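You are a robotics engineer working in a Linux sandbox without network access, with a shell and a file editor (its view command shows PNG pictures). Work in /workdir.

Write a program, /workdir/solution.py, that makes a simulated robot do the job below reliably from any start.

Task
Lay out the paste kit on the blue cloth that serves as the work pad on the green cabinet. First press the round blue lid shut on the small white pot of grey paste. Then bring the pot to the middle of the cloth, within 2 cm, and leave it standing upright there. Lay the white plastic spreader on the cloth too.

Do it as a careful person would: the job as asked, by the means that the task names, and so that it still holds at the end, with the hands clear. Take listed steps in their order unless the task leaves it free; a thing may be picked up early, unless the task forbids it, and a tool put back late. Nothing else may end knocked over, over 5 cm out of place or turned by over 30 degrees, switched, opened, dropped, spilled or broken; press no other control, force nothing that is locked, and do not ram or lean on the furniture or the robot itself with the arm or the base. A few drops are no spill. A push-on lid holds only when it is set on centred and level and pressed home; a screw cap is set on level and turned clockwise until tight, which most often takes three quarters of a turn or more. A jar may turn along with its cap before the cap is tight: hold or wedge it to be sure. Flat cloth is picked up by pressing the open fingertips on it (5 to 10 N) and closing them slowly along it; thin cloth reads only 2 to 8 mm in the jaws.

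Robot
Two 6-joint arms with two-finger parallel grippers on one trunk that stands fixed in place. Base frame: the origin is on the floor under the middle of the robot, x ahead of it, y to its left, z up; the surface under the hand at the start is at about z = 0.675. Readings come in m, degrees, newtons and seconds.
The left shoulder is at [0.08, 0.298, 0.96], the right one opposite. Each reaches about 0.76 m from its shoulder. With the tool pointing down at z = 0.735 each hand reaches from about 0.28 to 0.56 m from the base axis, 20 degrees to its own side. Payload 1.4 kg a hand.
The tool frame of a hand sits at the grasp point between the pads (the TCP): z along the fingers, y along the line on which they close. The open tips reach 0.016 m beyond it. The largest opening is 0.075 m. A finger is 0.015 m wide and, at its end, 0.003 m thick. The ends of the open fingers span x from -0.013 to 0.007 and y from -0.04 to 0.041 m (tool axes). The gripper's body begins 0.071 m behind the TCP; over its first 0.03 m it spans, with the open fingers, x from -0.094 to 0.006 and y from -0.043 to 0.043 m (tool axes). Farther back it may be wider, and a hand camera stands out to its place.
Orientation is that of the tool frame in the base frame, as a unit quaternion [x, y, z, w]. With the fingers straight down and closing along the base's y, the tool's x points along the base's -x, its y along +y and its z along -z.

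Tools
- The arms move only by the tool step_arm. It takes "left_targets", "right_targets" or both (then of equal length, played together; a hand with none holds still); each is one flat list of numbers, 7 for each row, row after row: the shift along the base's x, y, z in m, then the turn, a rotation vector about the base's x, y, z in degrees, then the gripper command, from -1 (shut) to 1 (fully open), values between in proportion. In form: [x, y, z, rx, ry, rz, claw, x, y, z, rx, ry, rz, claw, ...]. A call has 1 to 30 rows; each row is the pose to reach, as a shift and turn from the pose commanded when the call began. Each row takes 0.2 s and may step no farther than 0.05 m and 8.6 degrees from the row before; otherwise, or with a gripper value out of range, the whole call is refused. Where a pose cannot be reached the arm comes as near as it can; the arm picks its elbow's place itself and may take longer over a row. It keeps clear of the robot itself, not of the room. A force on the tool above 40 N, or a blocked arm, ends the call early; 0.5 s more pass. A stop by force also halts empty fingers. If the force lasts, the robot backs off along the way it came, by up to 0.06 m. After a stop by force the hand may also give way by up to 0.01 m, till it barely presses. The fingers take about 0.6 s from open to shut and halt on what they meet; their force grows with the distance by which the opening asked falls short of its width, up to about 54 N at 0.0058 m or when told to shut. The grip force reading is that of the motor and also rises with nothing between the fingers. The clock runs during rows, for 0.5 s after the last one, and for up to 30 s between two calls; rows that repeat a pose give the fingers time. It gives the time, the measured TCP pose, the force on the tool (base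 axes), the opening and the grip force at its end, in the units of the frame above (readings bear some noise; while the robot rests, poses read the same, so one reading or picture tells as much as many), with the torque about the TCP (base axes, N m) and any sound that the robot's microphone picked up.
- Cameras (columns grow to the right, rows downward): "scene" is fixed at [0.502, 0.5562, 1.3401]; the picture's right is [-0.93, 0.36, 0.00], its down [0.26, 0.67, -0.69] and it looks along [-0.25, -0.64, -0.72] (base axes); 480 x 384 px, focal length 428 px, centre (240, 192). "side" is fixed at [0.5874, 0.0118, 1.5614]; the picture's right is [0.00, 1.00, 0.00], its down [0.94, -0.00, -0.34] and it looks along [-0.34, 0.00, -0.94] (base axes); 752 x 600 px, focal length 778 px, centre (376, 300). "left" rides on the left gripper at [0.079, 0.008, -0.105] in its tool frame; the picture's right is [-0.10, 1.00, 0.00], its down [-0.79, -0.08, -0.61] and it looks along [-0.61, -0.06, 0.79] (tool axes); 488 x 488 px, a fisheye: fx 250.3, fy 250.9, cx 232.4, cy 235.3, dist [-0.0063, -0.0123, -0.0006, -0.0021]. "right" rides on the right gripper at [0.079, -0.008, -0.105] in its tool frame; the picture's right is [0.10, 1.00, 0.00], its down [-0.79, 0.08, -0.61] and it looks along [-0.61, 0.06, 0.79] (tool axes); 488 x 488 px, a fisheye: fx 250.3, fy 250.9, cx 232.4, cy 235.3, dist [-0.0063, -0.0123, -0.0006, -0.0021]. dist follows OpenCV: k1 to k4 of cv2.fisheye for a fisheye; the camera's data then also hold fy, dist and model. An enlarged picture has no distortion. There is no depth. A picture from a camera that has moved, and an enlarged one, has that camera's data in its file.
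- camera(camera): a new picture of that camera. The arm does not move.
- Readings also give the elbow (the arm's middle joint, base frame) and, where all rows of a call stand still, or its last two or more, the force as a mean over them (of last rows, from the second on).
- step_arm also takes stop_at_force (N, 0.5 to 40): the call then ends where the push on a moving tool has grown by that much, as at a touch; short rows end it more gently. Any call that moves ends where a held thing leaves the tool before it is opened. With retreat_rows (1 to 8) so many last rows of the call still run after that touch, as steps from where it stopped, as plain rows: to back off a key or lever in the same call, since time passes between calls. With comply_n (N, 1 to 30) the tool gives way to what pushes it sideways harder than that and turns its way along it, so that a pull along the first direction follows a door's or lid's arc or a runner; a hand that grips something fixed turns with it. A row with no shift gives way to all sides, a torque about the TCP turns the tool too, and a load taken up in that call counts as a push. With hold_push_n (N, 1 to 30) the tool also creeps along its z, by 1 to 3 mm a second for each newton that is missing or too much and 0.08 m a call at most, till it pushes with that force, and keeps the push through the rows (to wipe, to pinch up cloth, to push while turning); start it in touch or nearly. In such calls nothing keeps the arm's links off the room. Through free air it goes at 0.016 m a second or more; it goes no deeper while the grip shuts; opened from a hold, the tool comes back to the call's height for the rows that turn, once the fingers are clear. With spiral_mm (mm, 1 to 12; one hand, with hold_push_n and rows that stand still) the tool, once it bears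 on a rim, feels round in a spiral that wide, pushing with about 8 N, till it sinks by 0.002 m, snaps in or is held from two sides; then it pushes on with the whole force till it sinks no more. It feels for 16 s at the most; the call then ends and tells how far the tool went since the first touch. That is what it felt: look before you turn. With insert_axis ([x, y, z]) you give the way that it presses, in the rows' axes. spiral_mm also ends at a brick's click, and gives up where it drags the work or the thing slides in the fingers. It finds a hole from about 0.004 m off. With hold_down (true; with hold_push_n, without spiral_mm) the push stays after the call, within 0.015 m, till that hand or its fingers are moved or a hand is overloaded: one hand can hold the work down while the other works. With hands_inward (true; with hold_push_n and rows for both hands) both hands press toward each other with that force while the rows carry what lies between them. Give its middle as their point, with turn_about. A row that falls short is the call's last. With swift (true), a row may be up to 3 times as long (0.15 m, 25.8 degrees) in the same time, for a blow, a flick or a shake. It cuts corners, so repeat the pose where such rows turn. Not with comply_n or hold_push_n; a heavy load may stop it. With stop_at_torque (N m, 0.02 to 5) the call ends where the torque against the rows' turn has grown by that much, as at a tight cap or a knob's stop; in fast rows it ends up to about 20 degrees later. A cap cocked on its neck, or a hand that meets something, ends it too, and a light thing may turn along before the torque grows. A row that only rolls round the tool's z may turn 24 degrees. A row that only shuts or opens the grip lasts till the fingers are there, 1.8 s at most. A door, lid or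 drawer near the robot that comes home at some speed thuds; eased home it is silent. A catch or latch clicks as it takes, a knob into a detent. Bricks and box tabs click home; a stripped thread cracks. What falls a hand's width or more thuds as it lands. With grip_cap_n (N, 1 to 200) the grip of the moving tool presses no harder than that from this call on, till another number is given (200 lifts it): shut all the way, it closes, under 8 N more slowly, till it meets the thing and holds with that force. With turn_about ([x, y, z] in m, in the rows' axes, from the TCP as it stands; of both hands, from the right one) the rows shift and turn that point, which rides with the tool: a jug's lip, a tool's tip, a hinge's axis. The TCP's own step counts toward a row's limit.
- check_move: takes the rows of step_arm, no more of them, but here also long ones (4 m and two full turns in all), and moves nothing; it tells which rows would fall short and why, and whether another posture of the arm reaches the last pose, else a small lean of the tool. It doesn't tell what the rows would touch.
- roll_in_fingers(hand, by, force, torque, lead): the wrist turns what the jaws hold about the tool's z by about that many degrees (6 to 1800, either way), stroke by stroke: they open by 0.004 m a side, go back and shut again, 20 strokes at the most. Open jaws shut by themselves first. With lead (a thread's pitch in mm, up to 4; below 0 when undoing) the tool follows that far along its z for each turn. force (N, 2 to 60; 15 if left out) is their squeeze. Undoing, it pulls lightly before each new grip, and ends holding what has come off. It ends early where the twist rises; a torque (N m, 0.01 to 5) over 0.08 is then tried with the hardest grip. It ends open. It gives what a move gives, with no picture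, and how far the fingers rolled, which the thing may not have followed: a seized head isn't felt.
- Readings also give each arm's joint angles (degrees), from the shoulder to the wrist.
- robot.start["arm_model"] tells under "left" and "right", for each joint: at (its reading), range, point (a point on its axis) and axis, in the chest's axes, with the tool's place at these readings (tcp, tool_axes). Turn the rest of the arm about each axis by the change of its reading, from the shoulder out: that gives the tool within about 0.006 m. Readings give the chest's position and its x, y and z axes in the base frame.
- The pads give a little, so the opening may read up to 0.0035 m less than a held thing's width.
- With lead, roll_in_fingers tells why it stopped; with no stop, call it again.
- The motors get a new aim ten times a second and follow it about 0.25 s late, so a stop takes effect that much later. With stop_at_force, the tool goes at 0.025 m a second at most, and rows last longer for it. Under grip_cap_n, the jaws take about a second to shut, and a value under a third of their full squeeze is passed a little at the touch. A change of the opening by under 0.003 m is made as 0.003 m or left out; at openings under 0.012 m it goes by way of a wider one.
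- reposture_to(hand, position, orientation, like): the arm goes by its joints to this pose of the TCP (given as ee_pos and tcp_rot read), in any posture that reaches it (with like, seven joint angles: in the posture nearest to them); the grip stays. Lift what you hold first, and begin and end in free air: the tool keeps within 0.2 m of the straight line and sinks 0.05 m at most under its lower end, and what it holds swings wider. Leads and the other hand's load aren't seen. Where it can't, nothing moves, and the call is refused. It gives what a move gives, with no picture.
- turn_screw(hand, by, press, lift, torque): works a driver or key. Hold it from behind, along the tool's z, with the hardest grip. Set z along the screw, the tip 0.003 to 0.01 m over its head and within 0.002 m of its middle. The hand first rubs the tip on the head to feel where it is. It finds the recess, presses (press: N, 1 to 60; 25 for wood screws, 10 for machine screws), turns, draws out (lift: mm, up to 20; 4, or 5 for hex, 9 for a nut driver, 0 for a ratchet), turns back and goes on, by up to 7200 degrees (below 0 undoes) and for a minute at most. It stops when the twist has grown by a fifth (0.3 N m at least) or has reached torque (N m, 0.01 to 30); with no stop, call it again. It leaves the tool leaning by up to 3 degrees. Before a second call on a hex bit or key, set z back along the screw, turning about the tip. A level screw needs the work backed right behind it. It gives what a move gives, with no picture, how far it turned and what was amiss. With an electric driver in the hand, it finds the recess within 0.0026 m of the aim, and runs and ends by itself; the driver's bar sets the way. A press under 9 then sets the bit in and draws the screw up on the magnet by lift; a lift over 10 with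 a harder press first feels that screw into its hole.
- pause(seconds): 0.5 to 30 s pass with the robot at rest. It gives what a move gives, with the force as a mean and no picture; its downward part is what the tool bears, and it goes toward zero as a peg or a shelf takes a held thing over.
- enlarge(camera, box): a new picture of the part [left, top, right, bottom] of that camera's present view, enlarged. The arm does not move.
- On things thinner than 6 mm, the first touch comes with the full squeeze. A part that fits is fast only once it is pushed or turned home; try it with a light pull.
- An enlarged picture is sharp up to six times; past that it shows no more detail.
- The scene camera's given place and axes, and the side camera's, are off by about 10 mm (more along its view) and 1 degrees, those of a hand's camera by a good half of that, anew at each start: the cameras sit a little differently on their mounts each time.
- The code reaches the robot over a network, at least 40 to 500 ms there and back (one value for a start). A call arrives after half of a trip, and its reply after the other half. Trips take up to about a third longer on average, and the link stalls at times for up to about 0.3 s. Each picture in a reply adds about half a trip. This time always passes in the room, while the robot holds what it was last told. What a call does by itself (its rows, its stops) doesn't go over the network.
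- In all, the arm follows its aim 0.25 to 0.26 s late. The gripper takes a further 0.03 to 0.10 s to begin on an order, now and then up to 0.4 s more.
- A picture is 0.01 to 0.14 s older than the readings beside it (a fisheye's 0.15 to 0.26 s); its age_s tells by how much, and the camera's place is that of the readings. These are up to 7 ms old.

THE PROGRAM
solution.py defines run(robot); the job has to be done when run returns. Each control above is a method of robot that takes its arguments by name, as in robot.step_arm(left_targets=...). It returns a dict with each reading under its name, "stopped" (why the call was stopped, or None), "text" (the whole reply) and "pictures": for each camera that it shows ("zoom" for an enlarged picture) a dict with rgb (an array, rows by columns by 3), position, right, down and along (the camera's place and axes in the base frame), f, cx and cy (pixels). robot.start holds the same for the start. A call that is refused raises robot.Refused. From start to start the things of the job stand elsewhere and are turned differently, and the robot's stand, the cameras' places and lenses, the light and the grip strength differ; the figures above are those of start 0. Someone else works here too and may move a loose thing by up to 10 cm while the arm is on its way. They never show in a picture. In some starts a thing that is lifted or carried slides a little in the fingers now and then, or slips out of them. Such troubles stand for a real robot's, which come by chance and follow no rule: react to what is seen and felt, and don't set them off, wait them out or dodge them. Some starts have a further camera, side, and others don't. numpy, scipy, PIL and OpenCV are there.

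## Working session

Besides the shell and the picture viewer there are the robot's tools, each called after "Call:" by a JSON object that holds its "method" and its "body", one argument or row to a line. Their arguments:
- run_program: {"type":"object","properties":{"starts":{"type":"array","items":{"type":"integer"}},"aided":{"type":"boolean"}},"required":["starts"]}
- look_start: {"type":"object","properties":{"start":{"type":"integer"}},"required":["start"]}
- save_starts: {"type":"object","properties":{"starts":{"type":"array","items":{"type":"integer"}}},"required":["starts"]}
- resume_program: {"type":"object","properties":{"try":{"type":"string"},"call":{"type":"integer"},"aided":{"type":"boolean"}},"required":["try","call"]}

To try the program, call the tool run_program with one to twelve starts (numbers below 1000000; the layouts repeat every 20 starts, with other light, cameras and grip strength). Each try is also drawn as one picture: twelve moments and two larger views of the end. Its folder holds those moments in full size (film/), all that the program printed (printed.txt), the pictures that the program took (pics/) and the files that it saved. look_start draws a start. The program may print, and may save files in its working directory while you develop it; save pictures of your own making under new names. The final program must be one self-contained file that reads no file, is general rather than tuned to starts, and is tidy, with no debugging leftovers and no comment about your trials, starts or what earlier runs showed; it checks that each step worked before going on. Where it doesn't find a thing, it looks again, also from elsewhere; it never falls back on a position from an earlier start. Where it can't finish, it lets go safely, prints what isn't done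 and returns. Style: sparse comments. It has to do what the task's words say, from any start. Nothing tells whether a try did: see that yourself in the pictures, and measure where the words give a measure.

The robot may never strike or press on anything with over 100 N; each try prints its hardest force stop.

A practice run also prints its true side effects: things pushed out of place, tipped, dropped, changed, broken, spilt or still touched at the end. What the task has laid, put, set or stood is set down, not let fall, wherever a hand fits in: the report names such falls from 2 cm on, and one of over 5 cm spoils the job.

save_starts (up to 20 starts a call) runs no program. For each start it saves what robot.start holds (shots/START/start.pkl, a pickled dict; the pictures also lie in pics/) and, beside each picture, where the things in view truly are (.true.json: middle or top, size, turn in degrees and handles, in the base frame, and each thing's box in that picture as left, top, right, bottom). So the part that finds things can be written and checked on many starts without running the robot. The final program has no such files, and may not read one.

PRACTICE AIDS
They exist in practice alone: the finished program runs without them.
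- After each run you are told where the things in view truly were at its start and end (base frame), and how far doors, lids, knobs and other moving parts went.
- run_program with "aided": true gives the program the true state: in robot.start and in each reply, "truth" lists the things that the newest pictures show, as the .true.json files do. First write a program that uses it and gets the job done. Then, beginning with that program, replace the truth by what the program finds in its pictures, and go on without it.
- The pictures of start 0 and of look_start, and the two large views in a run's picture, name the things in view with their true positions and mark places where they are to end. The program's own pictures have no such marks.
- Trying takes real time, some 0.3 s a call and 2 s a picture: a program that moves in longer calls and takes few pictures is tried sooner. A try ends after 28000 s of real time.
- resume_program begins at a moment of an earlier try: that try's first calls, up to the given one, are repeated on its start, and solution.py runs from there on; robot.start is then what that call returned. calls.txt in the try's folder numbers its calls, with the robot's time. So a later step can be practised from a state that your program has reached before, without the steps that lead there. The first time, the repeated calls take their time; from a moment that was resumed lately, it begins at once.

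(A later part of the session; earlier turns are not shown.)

```bash
cd /workdir; cat > summ.py <<'E'
import pickle,json,glob,numpy as np
for s in range(20):
    d=pickle.load(open(f'shots/{s}/start.pkl','rb'))
    T={}
    for f in glob.glob(f'shots/{s}/pics/*.true.json'):
        j=json.load(open(f))
        L=j if isinstance(j,list) else j.get('things',j)
        for t in L: T[t['name']]=t
    print(s,list(d['pictures']),d['left_ee_pos'],d['right_ee_pos'], d['pictures']['scene']['position'])
    for n,t in T.items():
        if 'drawer' in n: continue
        print('    ',n,{k:v for k,v in t.items() if k not in('name','box')})
E
python3 summ.py | head -150
```

```text
0 ['scene', 'right', 'left', 'side'] [0.3351, 0.264, 0.979] [0.3267, -0.0623, 0.9275] [0.502  0.5562 1.3401]
     thermal paste pot {'centre': [0.523, 0.227, 0.685], 'size': [0.044, 0.044, 0.02], 'yaw': 37.0, 'tilt': 0, 'foot_top_z': [0.675, 0.695]}
     microfibre cloth {'centre': [0.451, -0.061, 0.678], 'corners': [[0.606, -0.223, 0.678], [0.608, 0.1, 0.68], [0.286, 0.108, 0.678], [0.283, -0.215, 0.679]], 'top_z': 0.681, 'own_corners': [[0.286, 0.108, 0.678], [0.283, -0.215, 0.679], [0.606, -0.223, 0.678], [0.608, 0.1, 0.68]], 'lies_open': 1.0}
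     plastic paste spreader {'centre': [0.35, 0.161, 0.678], 'size': [0.105, 0.016, 0.006], 'yaw': 68.0, 'tilt': 0, 'foot_top_z': [0.675, 0.681]}
     paste pot lid {'centre': [0.44, 0.17, 0.68], 'size': [0.049, 0.049, 0.01], 'yaw': -90.0, 'tilt': 0, 'foot_top_z': [0.675, 0.685]}
     laptop processor {'centre': [0.716, -0.092, 0.761], 'size': [0.035, 0.035, 0.003], 'yaw': -90.0, 'tilt': 0, 'foot_top_z': [0.76, 0.762]}
     wireless card {'centre': [0.681, 0.005, 0.761], 'size': [0.03, 0.027, 0.003], 'yaw': -90.0, 'tilt': 0, 'foot_top_z': [0.76, 0.762]}
     copper heat sink {'centre': [0.635, 0.241, 0.68], 'size': [0.13, 0.115, 0.012], 'yaw': -90.0, 'tilt': 0, 'foot_top_z': [0.674, 0.686]}
1 ['scene', 'right', 'left', 'side'] [0.3067, 0.5505, 0.8778] [0.3139, -0.116, 0.9482] [0.6437 1.0751 1.5592]
     thermal paste pot {'centre': [0.553, 0.172, 0.685], 'size': [0.044, 0.044, 0.02], 'yaw': 99.0, 'tilt': 0, 'foot_top_z': [0.675, 0.695]}
     microfibre cloth {'centre': [0.501, -0.111, 0.678], 'corners': [[0.656, -0.273, 0.678], [0.658, 0.05, 0.68], [0.336, 0.058, 0.678], [0.333, -0.265, 0.679]], 'top_z': 0.681, 'own_corners': [[0.336, 0.058, 0.678], [0.333, -0.265, 0.679], [0.656, -0.273, 0.678], [0.658, 0.05, 0.68]], 'lies_open': 1.0}
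     plastic paste spreader {'centre': [0.362, 0.146, 0.678], 'size': [0.105, 0.016, 0.006], 'yaw': -38.0, 'tilt': 0, 'foot_top_z': [0.675, 0.681]}
     paste pot lid {'centre': [0.49, 0.12, 0.68], 'size': [0.049, 0.049, 0.01], 'yaw': -90.0, 'tilt': 0, 'foot_top_z': [0.675, 0.685]}
2 ['scene', 'right', 'left', 'side'] [0.3225, 0.2255, 0.9574] [0.3288, -0.05, 0.8774] [0.617  0.7906 1.5698]
     thermal paste pot {'centre': [0.478, 0.239, 0.685], 'size': [0.044, 0.044, 0.02], 'yaw': -167.0, 'tilt': 0, 'foot_top_z': [0.675, 0.695]}
     microfibre cloth {'centre': [0.451, -0.061, 0.678], 'corners': [[0.606, -0.223, 0.678], [0.608, 0.1, 0.68], [0.286, 0.108, 0.678], [0.283, -0.215, 0.679]], 'top_z': 0.681, 'own_corners': [[0.286, 0.108, 0.678], [0.283, -0.215, 0.679], [0.606, -0.223, 0.678], [0.608, 0.1, 0.68]], 'lies_open': 1.0}
     plastic paste spreader {'centre': [0.312, 0.257, 0.678], 'size': [0.105, 0.016, 0.006], 'yaw': -127.0, 'tilt': 0, 'foot_top_z': [0.675, 0.681]}
     paste pot lid {'centre': [0.44, 0.17, 0.68], 'size': [0.049, 0.049, 0.01], 'yaw': -90.0, 'tilt': 0, 'foot_top_z': [0.675, 0.685]}
     laptop processor {'centre': [0.716, -0.092, 0.761], 'size': [0.035, 0.035, 0.003], 'yaw': -90.0, 'tilt': 0, 'foot_top_z': [0.76, 0.762]}
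     wireless card {'centre': [0.717, 0.005, 0.761], 'size': [0.03, 0.027, 0.003], 'yaw': -90.0, 'tilt': 0, 'foot_top_z': [0.76, 0.762]}
     coin cell {'centre': [0.696, -0.175, 0.761], 'size': [0.02, 0.02, 0.003], 'yaw': -90.0, 'tilt': 0, 'foot_top_z': [0.76, 0.763]}
3 ['scene', 'right', 'left', 'side'] [0.2719, 0.5763, 0.9575] [0.3226, -0.0879, 0.9351] [0.7265 0.7934 1.3175]
     thermal paste pot {'centre': [0.534, 0.258, 0.685], 'size': [0.044, 0.044, 0.02], 'yaw': -52.0, 'tilt': 0, 'foot_top_z': [0.675, 0.695]}
     microfibre cloth {'centre': [0.451, -0.061, 0.678], 'corners': [[0.606, -0.223, 0.678], [0.608, 0.1, 0.68], [0.286, 0.108, 0.678], [0.283, -0.215, 0.679]], 'top_z': 0.681, 'own_corners': [[0.286, 0.108, 0.678], [0.283, -0.215, 0.679], [0.606, -0.223, 0.678], [0.608, 0.1, 0.68]], 'lies_open': 1.0}
     plastic paste spreader {'centre': [0.353, 0.166, 0.678], 'size': [0.105, 0.016, 0.006], 'yaw': 101.0, 'tilt': 0, 'foot_top_z': [0.675, 0.681]}
     paste pot lid {'centre': [0.44, 0.17, 0.68], 'size': [0.049, 0.049, 0.01], 'yaw': -90.0, 'tilt': 0, 'foot_top_z': [0.675, 0.685]}
     laptop processor {'centre': [0.716, -0.091, 0.761], 'size': [0.035, 0.035, 0.003], 'yaw': -90.0, 'tilt': 0, 'foot_top_z': [0.76, 0.762]}
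     wireless card {'centre': [0.681, 0.006, 0.761], 'size': [0.03, 0.027, 0.003], 'yaw': -90.0, 'tilt': 0, 'foot_top_z': [0.76, 0.762]}
4 ['scene', 'right', 'left', 'side'] [0.3952, 0.1526, 0.9031] [0.3122, -0.1161, 0.9733] [ 0.1907 -0.6571  1.2762]
     thermal paste pot {'centre': [0.611, 0.115, 0.685], 'size': [0.044, 0.044, 0.02], 'yaw': 58.0, 'tilt': 0, 'foot_top_z': [0.675, 0.695]}
     microfibre cloth {'centre': [0.551, -0.161, 0.678], 'corners': [[0.706, -0.323, 0.678], [0.708, 0.0, 0.68], [0.386, 0.008, 0.678], [0.383, -0.315, 0.679]], 'top_z': 0.681, 'own_corners': [[0.386, 0.008, 0.678], [0.383, -0.315, 0.679], [0.706, -0.323, 0.678], [0.708, 0.0, 0.68]], 'lies_open': 1.0}
     plastic paste spreader {'centre': [0.402, 0.115, 0.678], 'size': [0.105, 0.016, 0.006], 'yaw': -101.0, 'tilt': 0, 'foot_top_z': [0.675, 0.681]}
     paste pot lid {'centre': [0.54, 0.07, 0.68], 'size': [0.049, 0.049, 0.01], 'yaw': -90.0, 'tilt': 0, 'foot_top_z': [0.675, 0.685]}
     copper heat sink {'centre': [0.735, 0.141, 0.68], 'size': [0.13, 0.115, 0.012], 'yaw': -90.0, 'tilt': 0, 'foot_top_z': [0.674, 0.686]}
5 ['scene', 'right', 'left', 'side'] [0.2593, 0.5861, 0.9185] [0.2705, -0.0323, 0.9206] [0.4466 0.9669 1.7706]
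     thermal paste pot {'centre': [0.521, 0.257, 0.685], 'size': [0.044, 0.044, 0.02], 'yaw': -67.0, 'tilt': 0, 'foot_top_z': [0.675, 0.695]}
     microfibre cloth {'centre': [0.451, -0.061, 0.678], 'corners': [[0.606, -0.223, 0.678], [0.608, 0.1, 0.68], [0.286, 0.108, 0.678], [0.283, -0.215, 0.679]], 'top_z': 0.681, 'own_corners': [[0.286, 0.108, 0.678], [0.283, -0.215, 0.679], [0.606, -0.223, 0.678], [0.608, 0.1, 0.68]], 'lies_open': 1.0}
     plastic paste spreader {'centre': [0.352, 0.262, 0.678], 'size': [0.105, 0.016, 0.006], 'yaw': -123.0, 'tilt': 0, 'foot_top_z': [0.675, 0.681]}
     paste pot lid {'centre': [0.44, 0.17, 0.68], 'size': [0.049, 0.049, 0.01], 'yaw': -90.0, 'tilt': 0, 'foot_top_z': [0.675, 0.685]}
6 ['scene', 'right', 'left', 'side'] [0.3461, 0.1915, 0.9735] [0.3264, -0.0711, 0.8928] [0.4154 0.5402 1.3527]
     thermal paste pot {'centre': [0.62, 0.179, 0.685], 'size': [0.044, 0.044, 0.02], 'yaw': -65.0, 'tilt': 0, 'foot_top_z': [0.675, 0.695]}
     microfibre cloth {'centre': [0.551, -0.111, 0.678], 'corners': [[0.706, -0.273, 0.678], [0.708, 0.05, 0.68], [0.386, 0.058, 0.678], [0.383, -0.265, 0.679]], 'top_z': 0.681, 'own_corners': [[0.386, 0.058, 0.678], [0.383, -0.265, 0.679], [0.706, -0.273, 0.678], [0.708, 0.05, 0.68]], 'lies_open': 1.0}
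     plastic paste spreader {'centre': [0.418, 0.17, 0.678], 'size': [0.105, 0.016, 0.006], 'yaw': -101.0, 'tilt': 0, 'foot_top_z': [0.675, 0.681]}
     paste pot lid {'centre': [0.54, 0.12, 0.68], 'size': [0.049, 0.049, 0.01], 'yaw': -90.0, 'tilt': 0, 'foot_top_z': [0.675, 0.685]}
7 ['scene', 'right', 'left', 'side'] [0.2441, 0.4828, 0.9629] [0.3114, -0.1208, 0.9686] [0.6243 0.811  1.7394]
     thermal paste pot {'centre': [0.519, 0.174, 0.685], 'size': [0.044, 0.044, 0.02], 'yaw': -110.0, 'tilt': 0, 'foot_top_z': [0.675, 0.695]}
     microfibre cloth {'centre': [0.451, -0.111, 0.678], 'corners': [[0.606, -0.273, 0.678], [0.608, 0.05, 0.68], [0.286, 0.058, 0.678], [0.283, -0.265, 0.679]], 'top_z': 0.681, 'own_corners': [[0.286, 0.058, 0.678], [0.283, -0.265, 0.679], [0.606, -0.273, 0.678], [0.608, 0.05, 0.68]], 'lies_open': 1.0}
     plastic paste spreader {'centre': [0.314, 0.151, 0.678], 'size': [0.105, 0.016, 0.006], 'yaw': -152.0, 'tilt': 0, 'foot_top_z': [0.675, 0.681]}
     paste pot lid {'centre': [0.44, 0.12, 0.68], 'size': [0.049, 0.049, 0.01], 'yaw': -90.0, 'tilt': 0, 'foot_top_z': [0.675, 0.685]}
     laptop processor {'centre': [0.676, -0.142, 0.761], 'size': [0.035, 0.035, 0.003], 'yaw': -90.0, 'tilt': 0, 'foot_top_z': [0.76, 0.762]}
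8 ['scene', 'right', 'left', 'side'] [0.3719, 0.222, 0.8751] [0.3128, -0.1091, 0.9808] [ 0.4272 -0.5886  1.353 ]
     thermal paste pot {'centre': [0.479, 0.209, 0.685], 'size': [0.044, 0.044, 0.02], 'yaw': 46.0, 'tilt': 0, 'foot_top_z': [0.675, 0.695]}
     microfibre cloth {'centre': [0.451, -0.111, 0.678], 'corners': [[0.606, -0.273, 0.678], [0.608, 0.05, 0.68], [0.286, 0.058, 0.678], [0.283, -0.265, 0.679]], 'top_z': 0.681, 'own_corners': [[0.286, 0.058, 0.678], [0.283, -0.265, 0.679], [0.606, -0.273, 0.678], [0.608, 0.05, 0.68]], 'lies_open': 1.0}
     plastic paste spreader {'centre': [0.348, 0.164, 0.678], 'size': [0.105, 0.016, 0.006], 'yaw': 78.0, 'tilt': 0, 'foot_top_z': [0.675, 0.681]}
     paste pot lid {'centre': [0.44, 0.12, 0.68], 'size': [0.049, 0.049, 0.01], 'yaw': -90.0, 'tilt': 0, 'foot_top_z': [0.675, 0.685]}
     copper heat sink {'centre': [0.635, 0.191, 0.68], 'size': [0.13, 0.115, 0.012], 'yaw': -90.0, 'tilt': 0, 'foot_top_z': [0.674, 0.686]}
     charge button {'centre': [0.715, 0.145, 0.707], 'handles': [[0.715, 0.145, 0.709]], 'moves': 'slides', 'axis': [0.0, 0.0, -1.0], 'now': -0.0, 'shut_open': [0.0, 0.002]}
     battery charger {'centre': [0.747, 0.225, 0.69], 'size': [0.24, 0.108, 0.03], 'yaw': -90.0, 'tilt': 0, 'foot_top_z': [0.675, 0.705]}
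     wireless card {'centre': [0.68, -0.045, 0.761], 'size': [0.03, 0.027, 0.003], 'yaw': -90.0, 'tilt': 0, 'foot_top_z': [0.76, 0.762]}
     laptop processor {'centre': [0.676, -0.142, 0.761], 'size': [0.035, 0.035, 0.003], 'yaw': -90.0, 'tilt': 0, 'foot_top_z': [0.76, 0.762]}
9 ['scene', 'right', 'left', 'side'] [0.3184, 0.2331, 0.9612] [0.3262, -0.0509, 0.8814] [ 0.6826 -0.2995  1.4766]
     thermal paste pot {'centre': [0.528, 0.214, 0.685], 'size': [0.044, 0.044, 0.02], 'yaw': -169.0, 'tilt': 0, 'foot_top_z': [0.675, 0.695]}
     microfibre cloth {'centre': [0.451, -0.061, 0.678], 'corners': [[0.606, -0.223, 0.678], [0.608, 0.1, 0.68], [0.286, 0.108, 0.678], [0.283, -0.215, 0.679]], 'top_z': 0.681, 'own_corners': [[0.286, 0.108, 0.678], [0.283, -0.215, 0.679], [0.606, -0.223, 0.678], [0.608, 0.1, 0.68]], 'lies_open': 1.0}
     plastic paste spreader {'centre': [0.411, 0.263, 0.678], 'size': [0.105, 0.016, 0.006], 'yaw': 61.0, 'tilt': 0, 'foot_top_z': [0.675, 0.681]}
     paste pot lid {'centre': [0.44, 0.17, 0.68], 'size': [0.049, 0.049, 0.01], 'yaw': -90.0, 'tilt': 0, 'foot_top_z': [0.675, 0.685]}
     laptop processor {'centre': [0.676, -0.092, 0.761], 'size': [0.035, 0.035, 0.003], 'yaw': -90.0, 'tilt': 0, 'foot_top_z': [0.76, 0.762]}
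     wireless card {'centre': [0.717, 0.005, 0.761], 'size': [0.03, 0.027, 0.003], 'yaw': -90.0, 'tilt': 0, 'foot_top_z': [0.76, 0.762]}
     copper heat sink {'centre': [0.635, 0.241, 0.68], 'size': [0.13, 0.115, 0.012], 'yaw': -90.0, 'tilt': 0, 'foot_top_z': [0.674, 0.686]}
10 ['scene', 'right', 'left', 'side'] [0.3407, 0.2013, 0.981] [0.3057, -0.1343, 0.9739] [0.7353 0.8006 1.4838]
     thermal paste pot {'centre': [0.576, 0.174, 0.685], 'size': [0.044, 0.044, 0.02], 'yaw': 85.0, 'tilt': 0, 'foot_top_z': [0.675, 0.695]}
     microfibre cloth {'centre': [0.501, -0.111, 0.678], 'corners': [[0.656, -0.273, 0.678], [0.658, 0.05, 0.68], [0.336, 0.058, 0.678], [0.333, -0.265, 0.679]], 'top_z': 0.681, 'own_corners': [[0.336, 0.058, 0.678], [0.333, -0.265, 0.679], [0.656, -0.273, 0.678], [0.658, 0.05, 0.68]], 'lies_open': 1.0}
     plastic paste spreader {'centre': [0.378, 0.108, 0.678], 'size': [0.105, 0.016, 0.006], 'yaw': -179.0, 'tilt': 0, 'foot_top_z': [0.675, 0.681]}
     paste pot lid {'centre': [0.49, 0.12, 0.68], 'size': [0.049, 0.049, 0.01], 'yaw': -90.0, 'tilt': 0, 'foot_top_z': [0.675, 0.685]}
11 ['scene', 'right', 'left', 'side'] [0.3308, 0.2201, 0.9408] [0.3745, -0.1234, 0.9244] [ 0.6975 -0.4928  1.3303]
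     thermal paste pot {'centre': [0.568, 0.16, 0.685], 'size': [0.044, 0.044, 0.02], 'yaw': 49.0, 'tilt': 0, 'foot_top_z': [0.675, 0.695]}
     microfibre cloth {'centre': [0.501, -0.111, 0.678], 'corners': [[0.656, -0.273, 0.678], [0.658, 0.05, 0.68], [0.336, 0.058, 0.678], [0.333, -0.265, 0.679]], 'top_z': 0.681, 'own_corners': [[0.336, 0.058, 0.678], [0.333, -0.265, 0.679], [0.656, -0.273, 0.678], [0.658, 0.05, 0.68]], 'lies_open': 1.0}
     plastic paste spreader {'centre': [0.395, 0.166, 0.678], 'size': [0.105, 0.016, 0.006], 'yaw': -110.0, 'tilt': 0, 'foot_top_z': [0.675, 0.681]}
     paste pot lid {'centre': [0.49, 0.12, 0.68], 'size': [0.049, 0.049, 0.01], 'yaw': -90.0, 'tilt': 0, 'foot_top_z': [0.675, 0.685]}
     laptop processor {'centre': [0.766, -0.142, 0.761], 'size': [0.035, 0.035, 0.003], 'yaw': -90.0, 'tilt': 0, 'foot_top_z': [0.76, 0.762]}
     wireless card {'centre': [0.73, -0.045, 0.761], 'size': [0.03, 0.027, 0.003], 'yaw': -90.0, 'tilt': 0, 'foot_top_z': [0.76, 0.762]}
12 ['scene', 'right', 'left', 'side'] [0.2585, 0.4685, 0.9794] [0.3792, -0.1076, 0.9014] [0.7279 0.7485 1.2467]
     thermal paste pot {'centre': [0.561, 0.148, 0.685], 'size': [0.044, 0.044, 0.02], 'yaw': -15.0, 'tilt': 0, 'foot_top_z': [0.675, 0.695]}
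     microfibre cloth {'centre': [0.501, -0.111, 0.678], 'corners': [[0.656, -0.273, 0.678], [0.658, 0.05, 0.68], [0.336, 0.058, 0.678], [0.333, -0.265, 0.679]], 'top_z': 0.681, 'own_corners': [[0.336, 0.058, 0.678], [0.333, -0.265, 0.679], [0.656, -0.273, 0.678], [0.658, 0.05, 0.68]], 'lies_open': 1.0}
     plastic paste spreader {'centre': [0.397, 0.145, 0.678], 'size': [0.105, 0.016, 0.006], 'yaw': 126.0, 'tilt': 0, 'foot_top_z': [0.675, 0.681]}
     paste pot lid {'centre': [0.49, 0.12, 0.68], 'size': [0.049, 0.049, 0.01], 'yaw': -90.0, 'tilt': 0, 'foot_top_z': [0.675, 0.685]}
     laptop processor {'centre': [0.727, -0.141, 0.761], 'size': [0.035, 0.035, 0.003], 'yaw': -90.0, 'tilt': 0, 'foot_top_z': [0.76, 0.762]}
     wireless card {'centre': [0.767, -0.044, 0.761], 'size': [0.03, 0.027, 0.003], 'yaw': -90.0, 'tilt': 0, 'foot_top_z': [0.76, 0.762]}
13 ['scene', 'right', 'left', 'side'] [0.3009, 0.5566, 0.8771] [0.3708, -0.1342, 0.9376] [0.6235 0.8575 1.3254]
     thermal paste pot {'centre': [0.624, 0.207, 0.685], 'size': [0.044, 0.044, 0.02], 'yaw': 126.0, 'tilt': 0, 'foot_top_z': [0.675, 0.695]}
     microfibre cloth {'centre': [0.551, -0.111, 0.678], 'corners': [[0.706, -0.273, 0.678], [0.708, 0.05, 0.68], [0.386, 0.058, 0.678], [0.383, -0.265, 0.679]], 'top_z': 0.681, 'own_corners': [[0.386, 0.058, 0.678], [0.383, -0.265, 0.679], [0.706, -0.273, 0.678], [0.708, 0.05, 0.68]], 'lies_open': 1.0}
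     plastic paste spreader {'centre': [0.469, 0.191, 0.678], 'size': [0.105, 0.016, 0.006], 'yaw': -80.0, 'tilt': 0, 'foot_top_z': [0.675, 0.681]}
     paste pot lid {'centre': [0.54, 0.12, 0.68], 'size': [0.049, 0.049, 0.01], 'yaw': -90.0, 'tilt': 0, 'foot_top_z': [0.675, 0.685]}
     laptop processor {'centre': [0.776, -0.142, 0.761], 'size': [0.035, 0.035, 0.003], 'yaw': -90.0, 'tilt': 0, 'foot_top_z': [0.76, 0.762]}
14 ['scene', 'right', 'left', 'side'] [0.3562, 0.1733, 0.9252] [0.3259, -0.0653, 0.8946] [ 0.7154 -0.0903  1.4532]
     thermal paste pot {'centre': [0.427, 0.219, 0.685], 'size': [0.044, 0.044, 0.02], 'yaw': 34.0, 'tilt': 0, 'foot_top_z': [0.675, 0.695]}
     microfibre cloth {'centre': [0.451, -0.111, 0.678], 'corners': [[0.606, -0.273, 0.678], [0.608, 0.05, 0.68], [0.286, 0.058, 0.678], [0.283, -0.265, 0.679]], 'top_z': 0.681, 'own_corners': [[0.286, 0.058, 0.678], [0.283, -0.265, 0.679], [0.606, -0.273, 0.678], [0.608, 0.05, 0.68]], 'lies_open': 1.0}
     plastic paste spreader {'centre': [0.307, 0.128, 0.678], 'size': [0.105, 0.016, 0.006], 'yaw': -115.0, 'tilt': 0, 'foot_top_z': [0.675, 0.681]}
     paste pot lid {'centre': [0.44, 0.12, 0.68], 'size': [0.049, 0.049, 0.01], 'yaw': -90.0, 'tilt': 0, 'foot_top_z': [0.675, 0.685]}
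     copper heat sink {'centre': [0.635, 0.191, 0.68], 'size': [0.13, 0.115, 0.012], 'yaw': -90.0, 'tilt': 0, 'foot_top_z': [0.674, 0.686]}
     wireless card {'centre': [0.716, -0.045, 0.761], 'size': [0.03, 0.027, 0.003], 'yaw': -90.0, 'tilt': 0, 'foot_top_z': [0.76, 0.762]}
     laptop processor {'centre': [0.716, -0.142, 0.761], 'size': [0.035, 0.035, 0.003], 'yaw': -90.0, 'tilt': 0, 'foot_top_z': [0.76, 0.762]}
     charge button {'centre': [0.715, 0.145, 0.707], 'handles': [[0.715, 0.145, 0.709]], 'moves': 'slides', 'axis': [0.0, 0.0, -1.0], 'now': -0.0, 'shut_open': [0.0, 0.002]}
15 ['scene', 'right', 'left', 'side'] [0.2705, 0.5773, 0.9568] [0.266, -0.0488, 0.9807] [0.4052 0.7367 1.4968]
     thermal paste pot {'centre': [0.577, 0.233, 0.685], 'size': [0.044, 0.044, 0.02], 'yaw': -3.0, 'tilt': 0, 'foot_top_z': [0.675, 0.695]}
     microfibre cloth {'centre': [0.501, -0.061, 0.678], 'corners': [[0.656, -0.223, 0.678], [0.658, 0.1, 0.68], [0.336, 0.108, 0.678], [0.333, -0.215, 0.679]], 'top_z': 0.681, 'own_corners': [[0.336, 0.108, 0.678], [0.333, -0.215, 0.679], [0.656, -0.223, 0.678], [0.658, 0.1, 0.68]], 'lies_open': 1.0}
     plastic paste spreader {'centre': [0.386, 0.255, 0.678], 'size': [0.105, 0.016, 0.006], 'yaw': -71.0, 'tilt': 0, 'foot_top_z': [0.675, 0.681]}
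     paste pot lid {'centre': [0.49, 0.17, 0.68], 'size': [0.049, 0.049, 0.01], 'yaw': -90.0, 'tilt': 0, 'foot_top_z': [0.675, 0.685]}
16 ['scene', 'right', 'left', 'side'] [0.2903, 0.5614, 0.8969] [0.3731, -0.1275, 0.8826] [0.5796 0.7559 1.4408]
     thermal paste pot {'centre': [0.527, 0.214, 0.685], 'size': [0.044, 0.044, 0.02], 'yaw': 45.0, 'tilt': 0, 'foot_top_z': [0.675, 0.695]}
     microfibre cloth {'centre': [0.451, -0.111, 0.678], 'corners': [[0.606, -0.273, 0.678], [0.608, 0.05, 0.68], [0.286, 0.058, 0.678], [0.283, -0.265, 0.679]], 'top_z': 0.681, 'own_corners': [[0.286, 0.058, 0.678], [0.283, -0.265, 0.679], [0.606, -0.273, 0.678], [0.608, 0.05, 0.68]], 'lies_open': 1.0}
     plastic paste spreader {'centre': [0.396, 0.2, 0.678], 'size': [0.105, 0.016, 0.006], 'yaw': 180.0, 'tilt': 0, 'foot_top_z': [0.675, 0.681]}
     laptop processor {'centre': [0.676, -0.142, 0.761], 'size': [0.035, 0.035, 0.003], 'yaw': -90.0, 'tilt': 0, 'foot_top_z': [0.76, 0.762]}
     paste pot lid {'centre': [0.44, 0.12, 0.68], 'size': [0.049, 0.049, 0.01], 'yaw': -90.0, 'tilt': 0, 'foot_top_z': [0.675, 0.685]}
     wireless card {'centre': [0.716, -0.045, 0.761], 'size': [0.03, 0.027, 0.003], 'yaw': -90.0, 'tilt': 0, 'foot_top_z': [0.76, 0.762]}
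17 ['scene', 'right', 'left', 'side'] [0.2448, 0.4831, 0.97] [0.3685, -0.1407, 0.878] [0.7051 0.7405 1.2433]
     thermal paste pot {'centre': [0.535, 0.191, 0.685], 'size': [0.044, 0.044, 0.02], 'yaw': 97.0, 'tilt': 0, 'foot_top_z': [0.675, 0.695]}
     microfibre cloth {'centre': [0.501, -0.111, 0.678], 'corners': [[0.656, -0.273, 0.678], [0.658, 0.05, 0.68], [0.336, 0.058, 0.678], [0.333, -0.265, 0.679]], 'top_z': 0.681, 'own_corners': [[0.336, 0.058, 0.678], [0.333, -0.265, 0.679], [0.656, -0.273, 0.678], [0.658, 0.05, 0.68]], 'lies_open': 1.0}
     plastic paste spreader {'centre': [0.369, 0.153, 0.678], 'size': [0.105, 0.016, 0.006], 'yaw': -75.0, 'tilt': 0, 'foot_top_z': [0.675, 0.681]}
     paste pot lid {'centre': [0.49, 0.12, 0.68], 'size': [0.049, 0.049, 0.01], 'yaw': -90.0, 'tilt': 0, 'foot_top_z': [0.675, 0.685]}
     laptop processor {'centre': [0.726, -0.142, 0.761], 'size': [0.035, 0.035, 0.003], 'yaw': -90.0, 'tilt': 0, 'foot_top_z': [0.76, 0.762]}
     wireless card {'centre': [0.766, -0.045, 0.761], 'size': [0.03, 0.027, 0.003], 'yaw': -90.0, 'tilt': 0, 'foot_top_z': [0.76, 0.762]}
18 ['scene', 'right', 'left', 'side'] [0.3517, 0.2277, 0.976] [0.2706, -0.0294, 0.9622] [ 0.5024 -0.4555  1.4422]
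     thermal paste pot {'centre': [0.537, 0.257, 0.685], 'size': [0.044, 0.044, 0.02], 'yaw': -157.0, 'tilt': 0, 'foot_top_z': [0.675, 0.695]}
     microfibre cloth {'centre': [0.501, -0.061, 0.678], 'corners': [[0.656, -0.223, 0.678], [0.658, 0.1, 0.68], [0.336, 0.108, 0.678], [0.333, -0.215, 0.679]], 'top_z': 0.681, 'own_corners': [[0.336, 0.108, 0.678], [0.333, -0.215, 0.679], [0.656, -0.223, 0.678], [0.658, 0.1, 0.68]], 'lies_open': 1.0}
     plastic paste spreader {'centre': [0.385, 0.157, 0.678], 'size': [0.105, 0.016, 0.006], 'yaw': 130.0, 'tilt': 0, 'foot_top_z': [0.675, 0.681]}
     paste pot lid {'centre': [0.49, 0.17, 0.68], 'size': [0.049, 0.049, 0.01], 'yaw': -90.0, 'tilt': 0, 'foot_top_z': [0.675, 0.685]}
     copper heat sink {'centre': [0.685, 0.241, 0.68], 'size': [0.13, 0.115, 0.012], 'yaw': -90.0, 'tilt': 0, 'foot_top_z': [0.674, 0.686]}
19 ['scene', 'right', 'left', 'side'] [0.3336, 0.2079, 0.9628] [0.3239, -0.081, 0.9207] [-0.0666  0.862   1.3896]
     thermal paste pot {'centre': [0.367, 0.199, 0.685], 'size': [0.044, 0.044, 0.02], 'yaw': 66.0, 'tilt': 0, 'foot_top_z': [0.675, 0.695]}
     microfibre cloth {'centre': [0.451, -0.111, 0.678], 'corners': [[0.606, -0.273, 0.678], [0.608, 0.05, 0.68], [0.286, 0.058, 0.678], [0.283, -0.265, 0.679]], 'top_z': 0.681, 'own_corners': [[0.286, 0.058, 0.678], [0.283, -0.265, 0.679], [0.606, -0.273, 0.678], [0.608, 0.05, 0.68]], 'lies_open': 1.0}
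     plastic paste spreader {'centre': [0.329, 0.141, 0.678], 'size': [0.105, 0.016, 0.006], 'yaw': -173.0, 'tilt': 0, 'foot_top_z': [0.675, 0.681]}
     paste pot lid {'centre': [0.44, 0.12, 0.68], 'size': [0.049, 0.049, 0.01], 'yaw': -90.0, 'tilt': 0, 'foot_top_z': [0.675, 0.685]}
     laptop processor {'centre': [0.676, -0.142, 0.761], 'size': [0.035, 0.035, 0.003], 'yaw': -90.0, 'tilt': 0, 'foot_top_z': [0.76, 0.762]}
     wireless card {'centre': [0.716, -0.045, 0.761], 'size': [0.03, 0.027, 0.003], 'yaw': -90.0, 'tilt': 0, 'foot_top_z': [0.76, 0.762]}
     copper heat sink {'centre': [0.635, 0.191, 0.68], 'size': [0.13, 0.115, 0.012], 'yaw': -90.0, 'tilt': 0, 'foot_top_z': [0.674, 0.686]}
```

```bash
cd /workdir; cat > mont.py <<'E'
import cv2,numpy as np,sys
def mont(files,out,cols=4,w=None,labels=None):
    ims=[cv2.imread(f) if isinstance(f,str) else f for f in files]
    if w: ims=[cv2.resize(i,(w,int(i.shape[0]*w/i.shape[1])),interpolation=cv2.INTER_AREA if w<i.shape[1] else cv2.INTER_CUBIC) for i in ims]
    H=max(i.shape[0] for i in ims);W=max(i.shape[1] for i in ims)
    rows=(len(ims)+cols-1)//cols
    M=np.zeros((rows*H,cols*W,3),np.uint8)
    for k,i in enumerate(ims):
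        r,c=divmod(k,cols);M[r*H:r*H+i.shape[0],c*W:c*W+i.shape[1]]=i
        cv2.putText(M,str(labels[k] if labels else k),(c*W+3,r*H+16),0,0.55,(0,255,255),2)
    cv2.imwrite(out,M)
if __name__=='__main__':
    mont(sys.argv[4:],sys.argv[1],int(sys.argv[2]),int(sys.argv[3]) or None,[f.split('/')[-1][:-4] for f in sys.argv[4:]])
E
mkdir -p v; python3 -c "
from mont import *
for c in ['scene','side','left']:
    mont([f'shots/{s}/pics/000_{c}.png' for s in range(20)],f'v/all_{c}.png',5,380)
"
```

```text
(no output)
```

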